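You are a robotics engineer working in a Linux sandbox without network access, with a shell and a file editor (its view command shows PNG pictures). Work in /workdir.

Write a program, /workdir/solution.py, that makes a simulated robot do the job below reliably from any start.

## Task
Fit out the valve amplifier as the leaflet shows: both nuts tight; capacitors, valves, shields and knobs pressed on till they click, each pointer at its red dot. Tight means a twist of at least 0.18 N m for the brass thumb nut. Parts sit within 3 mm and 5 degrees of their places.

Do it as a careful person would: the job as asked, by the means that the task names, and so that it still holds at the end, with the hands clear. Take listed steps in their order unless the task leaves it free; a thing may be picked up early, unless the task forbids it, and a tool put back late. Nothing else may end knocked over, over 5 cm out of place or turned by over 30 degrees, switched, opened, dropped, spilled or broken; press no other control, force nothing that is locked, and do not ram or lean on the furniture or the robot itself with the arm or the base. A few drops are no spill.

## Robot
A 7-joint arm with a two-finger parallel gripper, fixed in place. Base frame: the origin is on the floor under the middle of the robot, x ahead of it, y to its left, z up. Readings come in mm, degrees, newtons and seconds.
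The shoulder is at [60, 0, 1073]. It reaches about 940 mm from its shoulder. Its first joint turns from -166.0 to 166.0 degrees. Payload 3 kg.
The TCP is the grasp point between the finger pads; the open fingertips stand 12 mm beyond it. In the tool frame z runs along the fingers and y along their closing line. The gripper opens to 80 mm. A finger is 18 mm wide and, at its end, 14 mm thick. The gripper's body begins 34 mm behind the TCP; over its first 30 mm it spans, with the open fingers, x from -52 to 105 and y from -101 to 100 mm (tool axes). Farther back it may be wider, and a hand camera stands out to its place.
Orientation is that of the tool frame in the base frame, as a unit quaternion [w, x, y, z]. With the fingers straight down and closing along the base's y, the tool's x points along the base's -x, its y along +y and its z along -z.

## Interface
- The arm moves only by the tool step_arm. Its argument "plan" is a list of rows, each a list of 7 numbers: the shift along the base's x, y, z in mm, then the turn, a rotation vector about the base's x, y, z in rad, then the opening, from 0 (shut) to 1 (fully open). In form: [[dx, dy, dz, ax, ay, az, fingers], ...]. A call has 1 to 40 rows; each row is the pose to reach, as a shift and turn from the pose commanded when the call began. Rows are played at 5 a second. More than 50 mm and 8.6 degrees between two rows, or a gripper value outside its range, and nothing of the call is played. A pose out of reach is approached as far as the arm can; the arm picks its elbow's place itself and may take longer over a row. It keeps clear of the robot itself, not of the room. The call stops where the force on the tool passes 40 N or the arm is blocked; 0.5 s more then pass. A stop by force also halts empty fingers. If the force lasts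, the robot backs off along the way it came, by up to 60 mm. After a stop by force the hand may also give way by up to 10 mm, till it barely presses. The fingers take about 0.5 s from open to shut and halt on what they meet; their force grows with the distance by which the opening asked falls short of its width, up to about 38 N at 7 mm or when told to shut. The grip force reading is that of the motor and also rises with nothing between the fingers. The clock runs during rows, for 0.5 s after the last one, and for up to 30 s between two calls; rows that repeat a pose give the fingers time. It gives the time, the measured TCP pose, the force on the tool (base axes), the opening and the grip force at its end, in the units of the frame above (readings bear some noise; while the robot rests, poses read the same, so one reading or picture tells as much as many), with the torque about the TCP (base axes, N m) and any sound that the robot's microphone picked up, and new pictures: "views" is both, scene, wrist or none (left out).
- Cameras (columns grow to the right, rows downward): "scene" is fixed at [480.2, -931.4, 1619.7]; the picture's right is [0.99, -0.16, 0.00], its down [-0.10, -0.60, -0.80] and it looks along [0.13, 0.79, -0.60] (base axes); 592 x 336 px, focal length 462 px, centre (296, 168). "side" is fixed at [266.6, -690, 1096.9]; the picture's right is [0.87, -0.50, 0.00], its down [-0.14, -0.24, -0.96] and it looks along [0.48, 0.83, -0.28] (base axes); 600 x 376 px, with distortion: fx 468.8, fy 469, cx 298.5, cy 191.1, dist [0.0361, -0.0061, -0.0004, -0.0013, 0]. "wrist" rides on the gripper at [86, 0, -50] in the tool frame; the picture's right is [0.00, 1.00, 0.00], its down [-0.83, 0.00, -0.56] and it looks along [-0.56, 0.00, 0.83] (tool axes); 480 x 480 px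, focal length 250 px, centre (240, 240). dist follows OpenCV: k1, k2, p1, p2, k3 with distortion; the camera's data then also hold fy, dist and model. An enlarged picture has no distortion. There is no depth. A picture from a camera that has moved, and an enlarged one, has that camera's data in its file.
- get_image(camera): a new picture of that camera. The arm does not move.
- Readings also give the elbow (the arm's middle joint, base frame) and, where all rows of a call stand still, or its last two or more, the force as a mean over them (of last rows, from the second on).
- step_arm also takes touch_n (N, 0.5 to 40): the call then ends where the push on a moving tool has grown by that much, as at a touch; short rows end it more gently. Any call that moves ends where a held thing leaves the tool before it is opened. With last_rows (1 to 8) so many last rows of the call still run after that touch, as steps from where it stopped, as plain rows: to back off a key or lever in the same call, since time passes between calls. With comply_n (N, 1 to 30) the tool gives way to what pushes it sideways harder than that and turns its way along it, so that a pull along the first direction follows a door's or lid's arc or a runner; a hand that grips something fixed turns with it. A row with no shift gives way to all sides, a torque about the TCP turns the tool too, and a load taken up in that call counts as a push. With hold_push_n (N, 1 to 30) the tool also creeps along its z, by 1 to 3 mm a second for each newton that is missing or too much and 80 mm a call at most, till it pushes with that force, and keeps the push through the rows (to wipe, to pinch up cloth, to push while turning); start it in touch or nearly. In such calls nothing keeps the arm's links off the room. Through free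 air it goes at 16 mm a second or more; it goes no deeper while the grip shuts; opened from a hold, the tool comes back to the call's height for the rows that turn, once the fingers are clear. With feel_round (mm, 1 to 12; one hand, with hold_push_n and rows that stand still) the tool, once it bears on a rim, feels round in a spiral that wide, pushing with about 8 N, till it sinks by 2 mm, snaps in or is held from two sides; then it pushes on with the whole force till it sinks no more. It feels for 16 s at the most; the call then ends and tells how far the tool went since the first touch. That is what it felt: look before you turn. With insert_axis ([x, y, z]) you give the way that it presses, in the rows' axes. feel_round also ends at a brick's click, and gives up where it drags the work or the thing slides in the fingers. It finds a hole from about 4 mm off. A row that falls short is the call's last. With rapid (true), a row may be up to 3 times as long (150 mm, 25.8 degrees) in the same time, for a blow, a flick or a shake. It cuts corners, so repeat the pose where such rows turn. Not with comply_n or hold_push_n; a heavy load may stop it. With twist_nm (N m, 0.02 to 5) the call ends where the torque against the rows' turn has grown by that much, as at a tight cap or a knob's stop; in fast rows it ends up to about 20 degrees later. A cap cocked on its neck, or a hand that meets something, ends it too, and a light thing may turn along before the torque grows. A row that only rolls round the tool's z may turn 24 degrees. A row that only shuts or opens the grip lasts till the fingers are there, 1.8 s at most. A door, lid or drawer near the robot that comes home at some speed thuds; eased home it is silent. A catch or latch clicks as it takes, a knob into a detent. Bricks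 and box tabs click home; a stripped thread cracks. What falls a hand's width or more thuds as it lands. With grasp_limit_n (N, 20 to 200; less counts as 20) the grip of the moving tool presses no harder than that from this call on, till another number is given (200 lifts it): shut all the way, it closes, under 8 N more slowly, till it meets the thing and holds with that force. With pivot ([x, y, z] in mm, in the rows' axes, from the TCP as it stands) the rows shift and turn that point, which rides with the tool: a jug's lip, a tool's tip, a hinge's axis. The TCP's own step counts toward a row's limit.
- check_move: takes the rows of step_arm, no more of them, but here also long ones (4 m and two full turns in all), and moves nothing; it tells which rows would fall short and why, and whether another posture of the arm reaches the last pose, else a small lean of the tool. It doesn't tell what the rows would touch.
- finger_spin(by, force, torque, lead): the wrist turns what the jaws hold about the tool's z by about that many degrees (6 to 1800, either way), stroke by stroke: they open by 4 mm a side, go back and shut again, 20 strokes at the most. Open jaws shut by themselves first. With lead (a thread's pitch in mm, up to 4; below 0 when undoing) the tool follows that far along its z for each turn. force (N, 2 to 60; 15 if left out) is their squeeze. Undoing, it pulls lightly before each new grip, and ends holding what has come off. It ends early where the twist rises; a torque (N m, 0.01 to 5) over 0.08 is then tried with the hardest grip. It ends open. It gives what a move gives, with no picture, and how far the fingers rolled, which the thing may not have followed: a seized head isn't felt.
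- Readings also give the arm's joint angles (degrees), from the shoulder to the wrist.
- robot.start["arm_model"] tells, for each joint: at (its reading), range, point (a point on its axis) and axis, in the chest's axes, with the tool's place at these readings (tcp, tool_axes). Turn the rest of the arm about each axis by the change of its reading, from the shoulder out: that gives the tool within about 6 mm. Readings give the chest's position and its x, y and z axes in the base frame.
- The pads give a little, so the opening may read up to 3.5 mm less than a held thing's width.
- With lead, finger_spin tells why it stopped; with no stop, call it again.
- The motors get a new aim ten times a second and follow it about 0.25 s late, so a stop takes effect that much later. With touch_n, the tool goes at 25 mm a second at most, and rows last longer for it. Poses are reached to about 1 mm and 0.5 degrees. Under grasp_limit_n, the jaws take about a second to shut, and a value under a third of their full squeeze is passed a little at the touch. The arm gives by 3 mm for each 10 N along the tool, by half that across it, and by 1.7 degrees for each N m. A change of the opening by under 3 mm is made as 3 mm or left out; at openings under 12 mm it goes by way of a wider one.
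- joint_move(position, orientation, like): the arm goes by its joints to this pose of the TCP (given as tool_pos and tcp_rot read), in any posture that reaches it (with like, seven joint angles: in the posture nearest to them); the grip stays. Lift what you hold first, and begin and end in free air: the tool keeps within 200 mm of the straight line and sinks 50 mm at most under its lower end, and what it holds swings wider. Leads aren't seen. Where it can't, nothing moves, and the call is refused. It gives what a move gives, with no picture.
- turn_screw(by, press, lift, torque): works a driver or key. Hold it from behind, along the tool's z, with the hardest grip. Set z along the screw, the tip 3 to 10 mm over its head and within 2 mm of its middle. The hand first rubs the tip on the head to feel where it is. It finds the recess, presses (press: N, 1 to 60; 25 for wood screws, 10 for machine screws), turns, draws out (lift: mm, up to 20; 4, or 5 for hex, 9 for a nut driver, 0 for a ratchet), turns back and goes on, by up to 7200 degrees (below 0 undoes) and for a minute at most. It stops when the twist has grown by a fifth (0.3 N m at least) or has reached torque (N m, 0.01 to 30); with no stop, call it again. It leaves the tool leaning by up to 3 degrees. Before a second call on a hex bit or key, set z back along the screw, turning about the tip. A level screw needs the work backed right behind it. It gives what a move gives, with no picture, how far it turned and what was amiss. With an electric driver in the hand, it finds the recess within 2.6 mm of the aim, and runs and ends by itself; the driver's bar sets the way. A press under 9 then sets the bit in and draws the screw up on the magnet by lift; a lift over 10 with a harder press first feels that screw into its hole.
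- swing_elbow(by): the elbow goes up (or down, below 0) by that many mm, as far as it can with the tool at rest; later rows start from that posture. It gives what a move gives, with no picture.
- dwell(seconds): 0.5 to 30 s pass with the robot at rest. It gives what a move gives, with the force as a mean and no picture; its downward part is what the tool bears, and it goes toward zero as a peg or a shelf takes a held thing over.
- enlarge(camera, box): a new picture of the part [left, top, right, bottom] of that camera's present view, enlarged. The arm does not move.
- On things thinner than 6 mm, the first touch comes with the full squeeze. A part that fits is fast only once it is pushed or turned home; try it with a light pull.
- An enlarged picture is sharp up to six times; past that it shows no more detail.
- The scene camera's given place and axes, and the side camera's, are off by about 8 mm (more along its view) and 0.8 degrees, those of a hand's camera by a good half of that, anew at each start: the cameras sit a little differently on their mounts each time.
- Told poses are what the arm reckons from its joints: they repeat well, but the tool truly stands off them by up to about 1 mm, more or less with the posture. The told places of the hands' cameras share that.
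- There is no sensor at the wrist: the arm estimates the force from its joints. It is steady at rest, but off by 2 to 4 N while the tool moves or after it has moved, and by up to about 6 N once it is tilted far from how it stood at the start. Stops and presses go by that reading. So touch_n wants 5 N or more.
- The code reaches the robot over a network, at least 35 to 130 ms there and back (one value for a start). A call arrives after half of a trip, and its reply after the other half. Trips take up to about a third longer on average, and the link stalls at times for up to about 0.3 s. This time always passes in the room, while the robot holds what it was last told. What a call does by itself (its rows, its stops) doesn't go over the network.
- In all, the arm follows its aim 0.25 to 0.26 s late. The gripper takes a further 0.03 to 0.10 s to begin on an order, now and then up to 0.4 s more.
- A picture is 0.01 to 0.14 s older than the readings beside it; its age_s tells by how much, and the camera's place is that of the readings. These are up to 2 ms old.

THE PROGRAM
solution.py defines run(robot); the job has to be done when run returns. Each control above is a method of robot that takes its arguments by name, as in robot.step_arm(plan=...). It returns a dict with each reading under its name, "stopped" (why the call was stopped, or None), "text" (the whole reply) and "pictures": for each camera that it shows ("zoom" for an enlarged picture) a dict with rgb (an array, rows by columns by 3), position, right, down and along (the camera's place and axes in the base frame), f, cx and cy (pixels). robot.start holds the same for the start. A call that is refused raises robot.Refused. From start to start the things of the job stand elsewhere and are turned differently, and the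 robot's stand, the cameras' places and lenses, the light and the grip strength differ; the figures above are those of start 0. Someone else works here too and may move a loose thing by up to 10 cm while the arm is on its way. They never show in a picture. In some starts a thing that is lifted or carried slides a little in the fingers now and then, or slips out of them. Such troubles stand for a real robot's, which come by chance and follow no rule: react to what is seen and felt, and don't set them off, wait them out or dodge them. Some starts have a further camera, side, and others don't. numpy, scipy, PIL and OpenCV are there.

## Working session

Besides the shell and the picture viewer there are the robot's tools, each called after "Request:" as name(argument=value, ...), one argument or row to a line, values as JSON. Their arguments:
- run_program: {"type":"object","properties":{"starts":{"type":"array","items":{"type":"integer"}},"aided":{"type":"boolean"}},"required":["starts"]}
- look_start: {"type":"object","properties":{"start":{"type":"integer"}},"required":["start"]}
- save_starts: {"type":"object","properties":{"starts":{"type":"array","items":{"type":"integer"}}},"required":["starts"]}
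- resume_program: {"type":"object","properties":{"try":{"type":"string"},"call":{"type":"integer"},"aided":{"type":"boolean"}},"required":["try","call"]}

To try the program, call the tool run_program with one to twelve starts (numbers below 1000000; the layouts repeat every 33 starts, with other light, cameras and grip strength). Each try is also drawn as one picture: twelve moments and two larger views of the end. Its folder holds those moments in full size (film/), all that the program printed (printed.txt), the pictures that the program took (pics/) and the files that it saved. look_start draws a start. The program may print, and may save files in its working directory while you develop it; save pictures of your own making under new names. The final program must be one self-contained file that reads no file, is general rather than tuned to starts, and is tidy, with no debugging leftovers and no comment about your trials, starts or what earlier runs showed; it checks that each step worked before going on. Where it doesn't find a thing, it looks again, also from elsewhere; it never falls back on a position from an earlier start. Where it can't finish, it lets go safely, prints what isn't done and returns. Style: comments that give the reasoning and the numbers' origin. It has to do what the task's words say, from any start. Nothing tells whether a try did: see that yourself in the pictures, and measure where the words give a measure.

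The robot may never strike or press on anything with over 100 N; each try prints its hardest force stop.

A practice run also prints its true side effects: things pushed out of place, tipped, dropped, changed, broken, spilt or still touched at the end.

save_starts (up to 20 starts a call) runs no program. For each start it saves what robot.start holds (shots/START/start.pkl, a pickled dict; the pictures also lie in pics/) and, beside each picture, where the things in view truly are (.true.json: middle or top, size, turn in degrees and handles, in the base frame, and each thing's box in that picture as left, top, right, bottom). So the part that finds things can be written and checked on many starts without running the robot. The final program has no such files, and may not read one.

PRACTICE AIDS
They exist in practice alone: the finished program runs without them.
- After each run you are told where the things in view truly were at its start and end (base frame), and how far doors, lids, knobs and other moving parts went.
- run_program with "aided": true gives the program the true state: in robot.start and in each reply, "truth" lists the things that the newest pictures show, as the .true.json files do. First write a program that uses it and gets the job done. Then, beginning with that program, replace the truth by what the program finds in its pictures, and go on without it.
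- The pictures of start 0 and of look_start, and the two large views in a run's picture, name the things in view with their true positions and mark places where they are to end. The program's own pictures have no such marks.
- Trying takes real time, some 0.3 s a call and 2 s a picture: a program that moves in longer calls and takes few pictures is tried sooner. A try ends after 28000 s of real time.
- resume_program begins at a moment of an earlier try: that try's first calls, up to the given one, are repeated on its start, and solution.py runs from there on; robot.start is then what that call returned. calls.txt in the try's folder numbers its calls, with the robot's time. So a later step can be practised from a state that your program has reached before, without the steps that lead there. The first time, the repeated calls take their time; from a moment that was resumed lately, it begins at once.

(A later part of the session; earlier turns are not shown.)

```bash
cd /workdir && ls && wc -l src/*.py debug.py && cat src/a_geom.py src/b_model.py src/c_see.py
```

```text
__pycache__
build.sh
debug.py
dev.py
lib0.py
mont.py
pics
pr.sh
runs
shots
solution.py
src
start0
t1.py
t2.py
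t3.py
t4.py
t5.py
t6.py
t7.py
tmp
vis0.py
   38 src/a_geom.py
  133 src/b_model.py
  186 src/c_see.py
  139 src/d_find.py
   47 src/e_hand.py
  100 src/f_arm.py
  508 src/g_job.py
   31 debug.py
 1182 total
import math
import re
from dataclasses import dataclass

import cv2
import numpy as np
from scipy import ndimage
from scipy.optimize import least_squares
from scipy.spatial.transform import Rotation

# ---------------------------------------------------------------------------------------------
# Geometry. Lengths are in mm, angles in degrees, forces in N.
# ---------------------------------------------------------------------------------------------

UP = np.array([0.0, 0.0, 1.0])
FINGERS_DOWN = np.diag([-1.0, 1.0, -1.0])


def turn(rotvec):
    return Rotation.from_rotvec(rotvec, degrees=True).as_matrix()


def rot_z(angle):
    return turn([0, 0, angle])


def wrap(angle):
    return (angle + 180) % 360 - 180


def bearing(v):
    return math.degrees(math.atan2(v[1], v[0]))


def hand_axes(yaw, tilt=0.0):
    """Tool axes. At yaw 0 the camera is on the robot's side of the fingers. The tilt is about
    the closing line, so the pads stay upright; above 0 it raises the camera."""
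    return rot_z(yaw) @ turn([0, tilt, 0]) @ FINGERS_DOWN


# ---------------------------------------------------------------------------------------------
# The things, measured in enlarged pictures. A shape is a turned profile, see outline(); an edge
# sign of 1 says brighter outside, -1 brighter inside, 0 either.
# ---------------------------------------------------------------------------------------------

# The chassis' frame: origin in the middle of the deck, x from the knobs to the transformers.
DECK_HALF = (100, 160)
CHEEK = 12
DECK_HEIGHT = 52
TRAY_FLOOR = 5
BOLTS = [(60, -115), (60, 115)]
CLIPS = [(62, -30), (62, 30)]
BLACK_SOCKETS = [(-4, -75), (-4, 0)]
BROWN_SOCKET = [(-4, 75)]
SMALL_SOCKETS = [(-66, 19), (-66, 72), (-66, 125)]
SHAFTS = [(-66, -131), (-66, -83), (-66, -35)]
RED_DOTS = [(x + 18.4, y) for x, y in SHAFTS]
DECK_MARKS = [
    (BOLTS, [(29.6, 0.25, 1, None)]),
    (BLACK_SOCKETS + BROWN_SOCKET, [(16.5, 0, 1, 1), (16.5, 10, 1, None), (9.7, 10, 1, None)]),
    (SMALL_SOCKETS, [(11.1, 0, 0, 0), (11.1, 8, 0, None), (6.2, 8, 1, None)]),
    (RED_DOTS, [(2.1, 0.3, 1, None)]),
]


@dataclass(eq=False)
class Kind:
    """A sort of part. seat and entry are the heights of its foot over the deck when it is home and
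    when it first meets its fitting; grip is the height of the TCP over its foot.
    A tint is a ring on the part (radius, height, on its flank?) with the colour
    there, measured against the deck's: least and most brightness, log red/green, log blue/green."""
    name: str
    places: list
    seat: float
    entry: float
    grip: float
    shape: list
    tints: list

    @property
    def height(self):
        return self.shape[-1][1]

    @property
    def radius(self):
        return max(row[0] for row in self.shape)

    def drawing(self, eye):
        return outline(self.shape, eye, 1.5)


STEEL = (0.5, 1.5, -0.01, 0.08)
DOME = (0.45, 0.8, -0.01, 0.03)
HOLE = (0.0, 0.3, None, None)
TRANSFORMER = Kind(
    "transformer", BOLTS, 0, 57, 28,
    [(29, 0, 1, 1), (29, 12, -1, 0), (29, 24.3, 1, 1), (29, 36, 0, None), (4, 36, 1, None)],
    [(29, 18, True, (0.2, 0.45, 0.55, -0.6)), (12, 36, False, (0.15, 0.75, 0.01, 0.07)),
     (24, 36, False, (0.15, 0.75, 0.01, 0.07))])
DISC = Kind(
    "clamp disc", BOLTS, 36, 57, 13.5,
    [(20, 0, 0, 0), (20, 8, 0, None), (3.5, 8, 1, None)],
    [(9, 8, False, STEEL), (16, 8, False, STEEL), (0, 8, False, HOLE)])
NUT = Kind(
    "thumb nut", BOLTS, 44, 57, 15,
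    [(13.9, 5, 0, 0), (13.9, 15, 0, None), (3.2, 15, 1, None)],
    [(9, 15, False, (0.28, 1.0, 0.24, -0.77)), (0, 15, False, HOLE)])
CAPACITOR = Kind(
    "capacitor", CLIPS, 0.5, 12, 46,
    [(12.4, 0, 1, 1), (12.4, 38.7, -1, None), (12.4, 42.3, 1, 1), (12.4, 48.7, 0, None),
     (11.2, 50, None, None), (9.4, 50, -1, None)],
    [(12.4, 24, True, (0.2, 0.55, -0.12, 0.4)), (5, 50, False, STEEL)])
POWER_VALVE = Kind(
    "power valve", BLACK_SOCKETS, 1.5, 10, 62,
    [(14.3, 0, 1, None), (14.3, 5, None, None), (15.4, 7, None, 1), (15.4, 29, None, None),
     (14.5, 30, None, 0), (14.5, 71, None, 0), (9, 79, None, 0), (2, 83, None, None)],
    [(15.4, 15, True, (0.1, 0.38, 0.12, -0.15)), (7, 79, False, DOME)])
RECTIFIER = Kind(
    "rectifier", BROWN_SOCKET, 1.5, 10, 61,
    [(14.3, 0, 1, None), (14.3, 5, None, None), (15.4, 7, None, 1), (15.4, 29, None, None),
     (14, 32, None, 0), (18.3, 55, None, 0), (13.5, 81, None, 0), (8, 89, None, 0), (2, 93, None, None)],
    [(15.4, 18, True, (0.2, 0.45, 0.42, -0.38)), (7, 89, False, DOME)])
SMALL_VALVE = Kind(
    "small valve", SMALL_SOCKETS, 1.5, 8, 40,
    [(10.9, 0, 1, 1), (10.9, 5, None, None), (10.3, 7, None, 0), (10.3, 46, None, 0), (6, 53, None, 0),
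     (1.5, 57, None, None)],
    [(9.5, 3.5, True, (0.1, 0.55, None, None)), (5, 53, False, DOME)])
SHIELD = Kind(
    "shield", SMALL_SOCKETS, 0, 58.5, 55,
    [(12.9, 0, 0, 0), (12.9, 62, 0, None), (6.8, 62, 1, None)],
    [(10, 62, False, STEEL), (3, 62, False, HOLE)])
KNOB = Kind(
    "knob", SHAFTS, 3.5, 17, 20,
    [(12, 0, 1, 1), (12, 18.5, 0, None), (10.7, 20, None, None)],
    [(7.5, 20, False, (0.25, 0.7, 0.9, 0.0))])
# In the leaflet's order.
KINDS = [TRANSFORMER, DISC, NUT, CAPACITOR, POWER_VALVE, RECTIFIER, SMALL_VALVE, SHIELD, KNOB]


@dataclass(eq=False)
class Part:
    kind: Kind
    foot: np.ndarray

    @property
    def post(self):
        return (*self.foot, self.foot[2] + self.kind.height, self.kind.radius + 1)

    def surface(self):
        return shape_surface(self.kind.shape) + self.foot


def shape_surface(shape):
    """Points all over a turned shape, some 3 mm apart."""
    rings = []
    for (r0, z0, *_), (r1, z1, *_) in zip(shape, [*shape[1:], (0, shape[-1][1])]):
        for t in np.arange(0, 1, 3 / max(3, math.hypot(r1 - r0, z1 - z0))):
            r, z = r0 + t * (r1 - r0), z0 + t * (z1 - z0)
            a = np.linspace(0, 2 * np.pi, max(4, int(2 * r)), endpoint=False)
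            rings.append(np.c_[r * np.cos(a), r * np.sin(a), z + 0 * a])
    return np.concatenate(rings)


def chassis_surface():
    """Points over the bare chassis: deck, cheeks (3 mm proud of it) and fittings."""
    x, y = np.meshgrid(np.linspace(-1, 1, 41) * DECK_HALF[0], np.linspace(-1, 1, 69) * (DECK_HALF[1] + CHEEK))
    points = [np.c_[x.ravel(), y.ravel(), 3.0 * (abs(y.ravel()) > DECK_HALF[1])]]
    for places, radius, height in ((BOLTS, 3, 57), (CLIPS, 15, 12), (BLACK_SOCKETS + BROWN_SOCKET, 16.5, 10),
                                   (SMALL_SOCKETS, 11, 8), (SHAFTS, 3, 17)):
        points += [shape_surface([(radius, 0), (radius, height)]) + [*place, 0] for place in places]
    return np.concatenate(points)


# ---------------------------------------------------------------------------------------------
# Seeing: the drawn outlines of a thing are laid onto the edges in the hand camera's pictures.
# ---------------------------------------------------------------------------------------------

# The hand camera's mount as the data sheet gives it (columns: right, down, along).
MOUNT_AT = np.array([86.0, 0.0, -50.0])
MOUNT_AXES = np.array([[0, 1, 0], [-0.8273, 0, -0.5617], [-0.5617, 0, 0.8273]]).T
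# The middle of the picture's part that the fingers leave free, as a direction in tool axes.
GAZE = np.array([-0.319, 0.0, 0.948])


class View:
    """One picture of the hand camera, with the camera's true place."""

    def __init__(self, picture, mount_error, gap):
        self.rgb = np.asarray(picture["rgb"], np.float32)
        self.f = picture["f"]
        # The told centre counts from the first pixel's corner, arrays from its middle.
        self.centre = np.array([picture["cx"], picture["cy"]]) - 0.5
        told = np.array([picture["right"], picture["down"], picture["along"]], float).T
        self.told_axes = Rotation.from_matrix(told).as_matrix()
        self.told_eye = np.array(picture["position"], float)
        self.tool_axes = self.told_axes @ MOUNT_AXES.T
        self.tcp = self.told_eye - self.tool_axes @ MOUNT_AT
        self.gap = gap
        self.correct(mount_error)

    def correct(self, error):
        """The mount's error is a shift and a turn in the camera's own axes."""
        self.eye = self.told_eye + self.told_axes @ error[:3]
        self.axes = self.told_axes @ turn(error[3:6])

    def project(self, points):
        d = (points - self.eye) @ self.axes
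        return self.centre + self.f * d[..., :2] / np.maximum(d[..., 2:], 1.0)

    def ground(self, z):
        """Where the camera's gaze meets that height."""
        ray = self.tool_axes @ GAZE
        return self.eye + ray * (z - self.eye[2]) / ray[2]

    def sample(self, uv, image=None):
        flat = uv.reshape(-1, 2).astype(np.float32)
        # OpenCV takes maps of under 32767 a side, so the list is folded into rows.
        grid = np.resize(flat, (len(flat) // 1024 + 1, 1024, 2))
        out = cv2.remap(self.rgb if image is None else image, grid, None, cv2.INTER_LINEAR,
                        borderMode=cv2.BORDER_REPLICATE)
        return out.reshape(grid.shape[0] * 1024, -1)[:len(flat)].reshape(uv.shape[:-1] + (out.size // grid[..., 0].size,))

    def shows(self, points, posts=()):
        """Which points are in the picture, hidden neither by the hand nor by the posts
        (upright cylinders: x, y, foot, top, radius)."""
        uv = self.project(points)
        ok = ((uv > 3) & (uv < np.array(self.rgb.shape[1::-1]) - 4)).all(-1)
        ray = (points - self.eye) @ self.tool_axes
        eye = (self.eye - self.tcp) @ self.tool_axes
        ok &= eye[2] + ray[..., 2] * (eye[0] - 20) / np.maximum(-ray[..., 0], 1e-6) > -30
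        for side in (-1, 1):
            inner = side * (self.gap / 2 - 1.5)
            for depth, z0, z1 in ((17, -8, 13.5), (27, -40, -2)):
                low = np.array([-10.5, min(inner, inner + side * depth), z0])
                high = np.array([10.5, max(inner, inner + side * depth), z1])
                with np.errstate(divide="ignore", invalid="ignore"):
                    a, b = (low - eye) / ray, (high - eye) / ray
                enter, leave = np.minimum(a, b).max(-1), np.maximum(a, b).min(-1)
                ok &= ~((enter < leave) & (enter < 1))
        ray = points - self.eye
        level = (ray[..., :2] ** 2).sum(-1) + 1e-9
        for x, y, foot, top, radius in posts:
            to_post = np.array([x, y]) - self.eye[:2]
            first = (top - self.eye[2]) / ray[..., 2]
            last = np.minimum((foot - self.eye[2]) / ray[..., 2], 1)
            t = np.clip(ray[..., :2] @ to_post / level, first, last)
            miss = np.linalg.norm(ray[..., :2] * t[..., None] - to_post, axis=-1)
            ok &= (miss > radius) | (first > last)
        return ok

    def normals(self, points, tangents):
        uv = self.project(points)
        along = self.project(points + 0.1 * tangents) - uv
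        along /= np.linalg.norm(along, axis=-1, keepdims=True) + 1e-9
        return uv, np.stack([-along[..., 1], along[..., 0]], -1)

    def edges(self, uv, normals, signs, window):
        """The clearest edge within so many pixels across each outline point: its offset, and
        its strength in grey levels a pixel. A sign says which side has to be the brighter."""
        steps = np.arange(-window - 2, window + 2.01, 0.5)
        line = uv[:, None] + normals[:, None] * steps[:, None]
        beside = normals[:, None, ::-1] * [1, -1]
        strip = sum(self.sample(line + k * beside) for k in (-1, 0, 1)) / 3
        slope = 2 * ndimage.gaussian_filter1d(strip, 1.4, axis=1, order=1, mode="nearest")
        strength = np.linalg.norm(slope, axis=2) / math.sqrt(3)
        peak = (strength >= np.roll(strength, 1, 1)) & (strength > np.roll(strength, -1, 1))
        peak &= (slope.sum(2) * signs[:, None] >= 0) & (abs(steps) <= window)
        # Of edges that are both clear, the nearer one is the likelier.
        merit = peak * np.sqrt(strength) * np.exp(-(steps / window) ** 2)
        k = np.clip(merit.argmax(1), 1, len(steps) - 2)
        before, at, after = (strength[np.arange(len(k)), k + d] for d in (-1, 0, 1))
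        offset = steps[k] + 0.25 * (after - before) / np.maximum(2 * at - before - after, 1e-6)
        return offset, at * peak.any(1)


def outline(shape, eye, spacing):
    """Points, tangents and edge signs of a turned shape as seen from the eye (shape's frame).
    The shape is its profile from the foot up and in over the top: rows of radius, height, sign
    of the rim there and sign of the flank above it (None: nothing to be seen there)."""
    rho, facing = math.hypot(eye[0], eye[1]) + 1e-6, math.atan2(eye[1], eye[0])
    limits = [2.0]
    for (r0, z0, *_), (r1, z1, *_) in zip(shape, shape[1:]):
        # A flank faces the eye where the cosine of the angle round from it exceeds this.
        if z1 == z0:
            limits.append(-2.0 if (r0 - r1) * (eye[2] - z0) > 0 else 2.0)
        else:
            limits.append((r0 + (r1 - r0) * (eye[2] - z0) / (z1 - z0)) / rho)
    limits.append(-2.0)
    points, tangents, signs = [], [], []
    for i, (r, z, rim, flank) in enumerate(shape):
        if rim is not None:
            a = np.linspace(-np.pi, np.pi, max(12, int(2 * np.pi * r / spacing)), endpoint=False)
            a = a[np.cos(a) > min(limits[i:i + 2])] + facing
            points.append(np.c_[r * np.cos(a), r * np.sin(a), z + 0 * a])
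            tangents.append(np.c_[-np.sin(a), np.cos(a), 0 * a])
            signs.append(rim + 0 * a)
        if flank is not None and abs(limits[i + 1]) < 0.95:
            r1, z1 = shape[i + 1][:2]
            n = max(1, int((z1 - z) / spacing))
            for side in (-1, 1):
                a = facing + side * math.acos(limits[i + 1])
                foot = np.array([r * math.cos(a), r * math.sin(a), z])
                rise = np.array([r1 * math.cos(a), r1 * math.sin(a), z1]) - foot
                points.append(foot + np.outer((np.arange(n) + 0.5) / n, rise))
                tangents.append(np.tile(side * rise / np.linalg.norm(rise), (n, 1)))
                signs.append(np.full(n, float(flank)))
    return np.concatenate(points), np.concatenate(tangents), np.concatenate(signs)


def align(views, drawing, pose, x, windows, posts=(), spread=None, error_of=None):
    """Adjust x till the drawing lies on the pictures' edges. drawing(eye) gives an outline,
    pose(x) its axes and origin, and error_of(x), if given, the camera's mount error. The edges
    are sought within ever smaller windows (mm). spread says how far each x may be expected to
    move. Returns x and the share of the visible outline that met an edge."""
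    x = first = np.array(x, float)
    spread = np.full(len(x), 100.0) if spread is None else np.array(spread, float)

    def misfit(x):
        axes, origin = pose(x)
        parts = []
        for view, points, found, normals in matches:
            if error_of:
                view.correct(error_of(x))
            parts.append(((view.project(points @ axes.T + origin) - found) * normals).sum(1))
        return np.concatenate(parts)

    for window in windows:
        axes, origin = pose(x)
        matches, weights, sizes, expected = [], [], [], 0
        for view in views:
            points, tangents, signs = drawing((view.eye - origin) @ axes)
            keep = view.shows(points @ axes.T + origin, posts)
            if not keep.any():
                continue
            points = points[keep]
            uv, normals = view.normals(points @ axes.T + origin, tangents[keep] @ axes.T)
            pixel = np.median((points @ axes.T + origin - view.eye) @ view.axes[:, 2]) / view.f
            offset, strength = view.edges(uv, normals, signs[keep], max(1.5, round(2 * window / pixel) / 2))
            # Grain alone makes slopes of 1 to 2 grey levels a pixel.
            ok = strength > 2.0
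            matches.append((view, points[ok], (uv + offset[:, None] * normals)[ok], normals[ok]))
            weights.append(np.minimum(strength[ok] / 10, 1))
            sizes.append(np.full(ok.sum(), pixel))
            expected += len(points)
        if sum(map(len, weights)) < 12:
            return x, 0.0
        weights, sizes = np.concatenate(weights), np.concatenate(sizes)
        scale = np.maximum(0.4, window / sizes / 4)
        for _ in range(3):
            # Gauss-Newton, with stray edges weighed down (Cauchy).
            r = misfit(x)
            slopes = np.array([(misfit(x + d) - r) / 0.01 for d in 0.01 * np.eye(len(x))])
            w = weights / (1 + (r / scale) ** 2)
            x = x - np.linalg.solve((slopes * w) @ slopes.T + np.diag(spread ** -2),
                                    (slopes * w) @ r + (x - first) / spread ** 2)
        r = misfit(x)
    return x, float((abs(r) < np.maximum(1.0, 0.4 / sizes)).sum() / expected)
```

```bash
cd /workdir && cat src/d_find.py src/e_hand.py src/f_arm.py debug.py build.sh
```

```text
def level_pose(x):
    """Axes and origin of a thing that stands level: x, y, z and, if it has one, its yaw."""
    return rot_z(x[3] if len(x) > 3 else 0), np.asarray(x[:3], float)


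def marks_drawing(marks, eye):
    pieces = []
    for places, shape in marks:
        for x, y in places:
            points, tangents, signs = outline(shape, eye - [x, y, 0], 2.0)
            pieces.append((points + [x, y, 0], tangents, signs))
    return tuple(np.concatenate(column) for column in zip(*pieces))


def deck_drawing(eye):
    return marks_drawing(DECK_MARKS, eye)


def search_deck(view, heights):
    """The likeliest places of the chassis in a picture: the picture is laid flat at each height
    and compared with a sketch of the deck, light with dark pads, sockets and cheeks."""
    cell = 3.0
    u, v = np.meshgrid(np.arange(-44, 45) * cell, np.arange(-64, 65) * cell, indexing="ij")
    sketches = {}
    for yaw in range(-40, 41, 4):
        x, y, _ = np.moveaxis(np.dstack([u, v, 0 * u]) @ rot_z(yaw), 2, 0)
        sketch = np.full(u.shape, 0.55, np.float32)
        sketch[(abs(x) < DECK_HALF[0]) & (abs(y) < DECK_HALF[1] + CHEEK)] = 0.2
        sketch[(abs(x) < DECK_HALF[0]) & (abs(y) < DECK_HALF[1])] = 1.0
        for places, radius in ((BOLTS, 29), (BLACK_SOCKETS + BROWN_SOCKET, 17), (SMALL_SOCKETS, 6)):
            for px, py in places:
                sketch[np.hypot(x - px, y - py) < radius] = 0.1
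        sketches[yaw] = fine_detail(sketch)
    middle, span = view.ground(np.mean(heights)), np.arange(-160, 160) * cell
    x, y = np.meshgrid(middle[0] + span, middle[1] + span, indexing="ij")
    found = []
    for z in heights:
        uv = view.project(np.dstack([x, y, z + 0 * x]))
        flat = fine_detail(view.sample(uv).mean(2))
        for yaw, sketch in sketches.items():
            _, match, _, (j, i) = cv2.minMaxLoc(cv2.matchTemplate(flat, sketch, cv2.TM_CCOEFF_NORMED))
            found.append((match, [x[i + 44, 0], y[0, j + 64], z, yaw]))
    return [place for _, place in sorted(found, reverse=True)[:3]]


def fine_detail(image):
    """Takes out grain and the slow changes of the light."""
    return cv2.GaussianBlur(image, (0, 0), 1.0) - cv2.GaussianBlur(image, (0, 0), 8.0)


def find_deck(view, heights, posts=()):
    """The chassis' pose (x, y, z, yaw) from one picture, and the share of its marks seen."""
    fits = [align([view], deck_drawing, level_pose, place, (7, 4, 2, 1), posts)
            for place in search_deck(view, heights)]
    return max(fits, key=lambda fit: fit[1])


def solve_mount(views, poses):
    """The camera's mount error and the chassis' pose that agree with all views, from the poses
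    that the single views gave. Also returns the share of the marks that then meet an edge."""
    marks = np.array([(x, y, 0) for x, y in BOLTS + SHAFTS + SMALL_SOCKETS])
    seen = [view.project(marks @ rot_z(pose[3]).T + pose[:3]) for view, pose in zip(views, poses)]
    # The data sheet's figures for the mount: some mm, most along the view, and half a degree.
    spread = np.array([50, 50, 50, 10, 4, 4, 6, 0.6, 0.6, 0.6])
    first = np.r_[np.median(poses, axis=0), np.zeros(6)]

    def misfit(x):
        for view in views:
            view.correct(x[4:])
        points = marks @ rot_z(x[3]).T + x[:3]
        return np.r_[np.ravel([v.project(points) - uv for v, uv in zip(views, seen)]), (x - first) / spread]

    x = least_squares(misfit, first).x
    x, share = align(views, deck_drawing, level_pose, x, (4, 2, 1, 1), spread=spread,
                     error_of=lambda x: x[4:])
    return x[4:], x[:4], share


def deck_colour(views, deck):
    """The colour of the bare deck: the white that all other colours are measured against."""
    bare = np.array([(x, y, 0) for x in (-35, 25) for y in range(-140, 141, 10)])
    bare = bare @ rot_z(deck[3]).T + deck[:3]
    return np.median(np.concatenate([v.sample(v.project(bare[v.shows(bare)])) for v in views]), axis=0)


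def tint_map(view, white, colour):
    """How well each pixel fits a colour, from 0 to 1."""
    rgb = view.rgb / white + 0.03
    least, most, red, blue = colour
    light = rgb.mean(2)
    miss = ((light - np.clip(light, least, most)) / 0.12) ** 2
    if red is not None:
        # Strong colours change more with the light than greys do.
        tolerance = 0.09 + 0.25 * math.hypot(red, blue)
        miss += ((np.log(rgb[..., 0] / rgb[..., 1]) - red) ** 2
                 + (np.log(rgb[..., 2] / rgb[..., 1]) - blue) ** 2) / tolerance ** 2
    return np.exp(-miss / 2).astype(np.float32)


def tint_match(views, white, kind, feet, posts):
    """How well the colours fit a part of that kind with its foot at each of these places."""
    total, count = np.zeros(len(feet)), np.zeros(len(feet))
    for view in views:
        seen = view.shows(feet + kind.height * UP, posts) & view.shows(feet + kind.height / 4 * UP)
        to_eye = view.eye - feet[seen]
        facing = np.arctan2(to_eye[:, 1], to_eye[:, 0])[:, None]
        match = np.ones(seen.sum())
        for r, z, on_flank, colour in kind.tints:
            a = facing + (np.array([-0.7, 0, 0.7]) if on_flank else np.arange(6 if r else 1) * np.pi / 3)
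            points = feet[seen, None] + np.dstack([r * np.cos(a), r * np.sin(a), z + 0 * a])
            fit = view.sample(view.project(points), tint_map(view, white, colour)).mean((1, 2))
            if on_flank:
                # From under 15 degrees off its axis a flank hardly shows.
                fit[np.hypot(to_eye[:, 0], to_eye[:, 1]) < 0.27 * to_eye[:, 2]] = 0.6
            match *= fit
        total[seen] += match ** (1 / len(kind.tints))
        count[seen] += 1
    # What only one of several pictures shows is less sure.
    return total / np.maximum(count, min(len(views), 1.3))


def search_parts(views, white, kind, middle, half, posts=()):
    """Standing parts of one kind within half of the middle, as (score, foot), best first. Colour
    gives the candidates, the outline their exact place, and both together the score."""
    span = np.arange(-half, half + 1, 2.5)
    x, y = np.meshgrid(middle[0] + span, middle[1] + span, indexing="ij")
    feet = np.c_[x.ravel(), y.ravel(), np.full(x.size, middle[2])]
    match = tint_match(views, white, kind, feet, posts)
    for px, py, _, _, radius in posts:
        match[np.hypot(feet[:, 0] - px, feet[:, 1] - py) < radius + kind.radius - 6] = 0
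    match = ndimage.gaussian_filter(match.reshape(x.shape), 0.8)
    peaks = np.flatnonzero((match == ndimage.maximum_filter(match, 7)) & (match > 0.4))
    found = []
    for k in peaks[np.argsort(-match.ravel()[peaks])][:16]:
        foot, share = align(views, kind.drawing, level_pose, feet[k], (5, 3, 1.5, 1), posts, spread=[5, 5, 1])
        found.append((share * tint_match(views, white, kind, foot[None], posts)[0], foot))
    return sorted(found, key=lambda one: -one[0])


# ---------------------------------------------------------------------------------------------
# The hand: what room it needs and where it reaches.
# ---------------------------------------------------------------------------------------------

# Boxes in tool axes (least and most x, y, z), from the data sheet and pictures of the hand.
HAND_BODY = [
    (-19, 19, -101, 101, -44, -34), (-21, 21, -101, 101, -55, -44),
    (-24, 24, -101, 101, -75, -55), (-30, 30, -101, 101, -100, -75),
    (-46, 46, -46, 46, -200, -85),     # wrist
    (-52, -30, -16, 16, -100, -45),    # connector
    (76, 109, -13, 13, -85, -50),      # camera
    (20, 80, -6, 6, -98, -72),         # its bracket
]
# A finger from its tip up: half width, thickness, least and most z.
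FINGER = [(9, 15, -6, 12), (10, 21, -15, -6), (11, 27, -34, -15)]
SHOULDER = np.array([60.0, 0.0, 1073.0])


def clearance(points, tcp, axes, gap):
    """The least distance from the hand to the points, counted up to 25 mm."""
    local = (points - tcp) @ axes
    local[:, 1] = abs(local[:, 1])
    least = 25.0
    for box in HAND_BODY + [(-w, w, gap / 2, gap / 2 + t, z0, z1) for w, t, z0, z1 in FINGER]:
        out = np.maximum(np.array(box[0::2]) - local, local - np.array(box[1::2]))
        out = out[out.max(1) < least]
        if len(out):
            least = min(least, (np.linalg.norm(np.maximum(out, 0), axis=1) + np.minimum(out.max(1), 0)).min())
    return least


def spare_reach(tcp, axes):
    """How much farther the arm could stretch. From the arm's model: the wrist's centre lies 207 mm
    behind the TCP and 88 mm off the tool's axis, and upper arm and forearm make 719 mm; the last
    11 mm of that are left unused, as the arm holds its pose badly when nearly straight."""
    to_wrist = tcp - 207 * axes[:, 2] - SHOULDER
    along = to_wrist @ axes[:, 2]
    across = np.linalg.norm(to_wrist - along * axes[:, 2])
    return 708 - math.hypot(along, across - 88)


def yaws_for(tcp, step=10):
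    """The hand's yaws that the last joint allows there. It reads about the TCP's bearing less the
    yaw, and turns from -209 to 119; 20 degrees are spared at each end."""
    return bearing(tcp - SHOULDER) + np.arange(-95, 190, step)


class Trouble(Exception):
    """A step didn't go as meant."""


class Arm:
    """Moves the hand between poses given as TCP, yaw and tilt, and takes its pictures."""

    def __init__(self, robot):
        self.robot = robot
        self.mount_error = np.zeros(6)
        self.offsets = []
        self.note(robot.start)
        self.opening = self.gap

    def note(self, reply):
        """Takes in the readings. The told camera place is steadier than the TCP's reading, which
        bears a fixed error of a millimetre or so; all places here are in the camera's terms."""
        self.reply = reply
        self.gap = reply["finger_gap"]
        if "wrist" in reply.get("pictures", {}):
            self.view = View(reply["pictures"]["wrist"], self.mount_error, self.gap)
            self.offsets.append(reply["tool_pos"] - self.view.tcp)
        self.tcp = reply["tool_pos"] - np.median(self.offsets or [np.zeros(3)], axis=0)
        w, x, y, z = reply["tcp_rot"]
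        self.axes = Rotation.from_quat([x, y, z, w]).as_matrix()
        # The last joint tells which of the yaws 360 degrees apart the hand is at.
        about = bearing(self.tcp - SHOULDER) - reply["joint angles"][6]
        self.yaw = about + wrap(bearing(self.axes[:, 1]) - 90 - about)
        self.lean = Rotation.from_matrix(rot_z(-self.yaw) @ self.axes @ FINGERS_DOWN).as_rotvec(degrees=True)
        self.tilt = self.lean[1]
        return reply

    def step(self, rows, **options):
        plan = [[*map(float, row), float(np.clip(self.opening / 80, 0, 1))] for row in rows]
        return self.note(self.robot.step_arm(plan=plan, **options))

    def stay(self, rows, **options):
        return self.step(np.zeros((rows, 6)), **options)

    def move(self, *stations, pace=40, rest=1, views=None, **options):
        """Through the stations (TCP, or TCP, yaw and tilt), at up to pace mm and 8 degrees a row.
        Each leg eases in and out, so that the lagging arm doesn't cut the corners."""
        at, yaw, lean = self.tcp, self.yaw, self.lean
        poses = []
        for station in stations:
            to, to_yaw, to_tilt = station if isinstance(station, tuple) else (station, yaw, lean[1])
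            to_lean = np.array([0, to_tilt, 0])
            swing = abs(to_yaw - yaw) + np.linalg.norm(to_lean - lean)
            n = max(1, math.ceil(max(np.linalg.norm(to - at) / pace, swing / 8)))
            shares = np.cumsum([0.3, 0.7, *[1] * (n - 2), 0.7, 0.3, 0]) / n if n > 1 else [1, 1]
            poses += [(at + t * (to - at), rot_z(yaw + t * (to_yaw - yaw)) @ turn(lean + t * (to_lean - lean))
                       @ FINGERS_DOWN) for t in shares]
            at, yaw, lean = to, to_yaw, to_lean
        poses += poses[-1:] * rest
        base, base_axes = self.tcp, self.axes
        while poses:
            now, poses = poses[:40], poses[40:]
            if views and not poses:
                options["views"] = views
            reply = self.step([[*(p - base), *Rotation.from_matrix(axes @ base_axes.T).as_rotvec()]
                               for p, axes in now], **options)
            if reply["stopped"]:
                return reply["stopped"]
            base, base_axes = now[-1]
        return None

    def travel(self, *stations, **options):
        """A move through free air, where any stop is a trouble."""
        stopped = self.move(*stations, **options)
        if stopped:
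            raise Trouble(f"the arm was stopped on its way ({stopped})")

    def grip(self, opening):
        self.opening = opening
        self.stay(3)

    def look(self):
        self.note(self.robot.get_image(camera="wrist"))
        return self.view

    def zoom(self, points):
        """An enlarged picture of the square round these points."""
        told = View({**self.plain_picture(), "rgb": np.zeros((1, 1, 3))}, self.mount_error, self.gap)
        uv = told.project(np.asarray(points))
        half = int(np.clip(np.ptp(uv, axis=0).max() / 2 + 12, 48, 240))
        u, v = np.clip((uv.min(0) + uv.max(0)) / 2, half, 480 - half).astype(int).tolist()
        reply = self.robot.enlarge(camera="wrist", box=[u - half, v - half, u + half, v + half])
        return View(reply["pictures"]["zoom"], self.mount_error, self.gap)

    def plain_picture(self):
        """The hand camera's data as they stand now."""
        right, down, along = (self.axes @ MOUNT_AXES).T
        return dict(self.robot.start["pictures"]["wrist"], position=self.tcp + self.axes @ MOUNT_AT,
                    right=right, down=down, along=along)

    @property
    def push(self):
        return self.reply["wrist_force"][2]

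# ---- development only ----
import pickle, traceback
np.set_printoptions(precision=2,suppress=True,linewidth=200)
_L=open('log.txt','w'); _K=[]; _S=dict(n=0,clock=0,truth={})
def _f(a):
    if isinstance(a,(float,np.floating)): return f'{a:.2f}'
    return str(a)
def log(*a): _L.write(f"{_S['n']:4d} {_S['clock']:6.0f} "+' '.join(_f(x) for x in a)+'\n'); _L.flush()
def keep(tag,view=None,**kw):
    if view is not None:
        kw['view']={k:(v.astype(np.uint8) if k=='rgb' else v) for k,v in view.__dict__.items() if k!='maps'}
    _K.append(dict(tag=tag,n=_S['n'],truth=_S.get('last'),**kw))
class _Spy:
    def __init__(s,r): s._r=r; s.start=r.start; s.Refused=r.Refused; s._raw=open('raw.txt','w')
    def __getattr__(s,name):
        f=getattr(s._r,name)
        def g(**kw):
            r=f(**kw); _S['n']+=1; _S['clock']=r.get('clock',_S['clock'])
            t=[l for l in r['text'].split('\n') if not l.startswith(('clock','tool_pos','tcp_rot','wrist_force','ft_torque','finger_gap','gripper_force','joint','elbow','chest','truth','mean force'))]
            s._raw.write(f"{_S['n']} {_S['clock']} {name} { {k:v for k,v in kw.items() if k!='plan'} } {r.get('tool_pos')} F{r.get('wrist_force')} T{r.get('ft_torque')} g{r.get('finger_gap')} j{r.get('joint angles')} {t}\n"); s._raw.flush()
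            if 'heard' in r['text'] and 'snap' not in r['text']: log('HEARD',t)
            if 'out of reach' in r['text']: log('REACH',t)
            if r.get('truth'): _S['last']=r['truth']
            return r
        return g
_run=run
def run(robot):
    try: _run(_Spy(robot))
    except Exception: log(traceback.format_exc()); raise
    finally: pickle.dump(_K,open('keep.pkl','wb'))
cd /workdir; cat src/*.py debug.py $1 > solution.py; python3 -m py_compile solution.py
```

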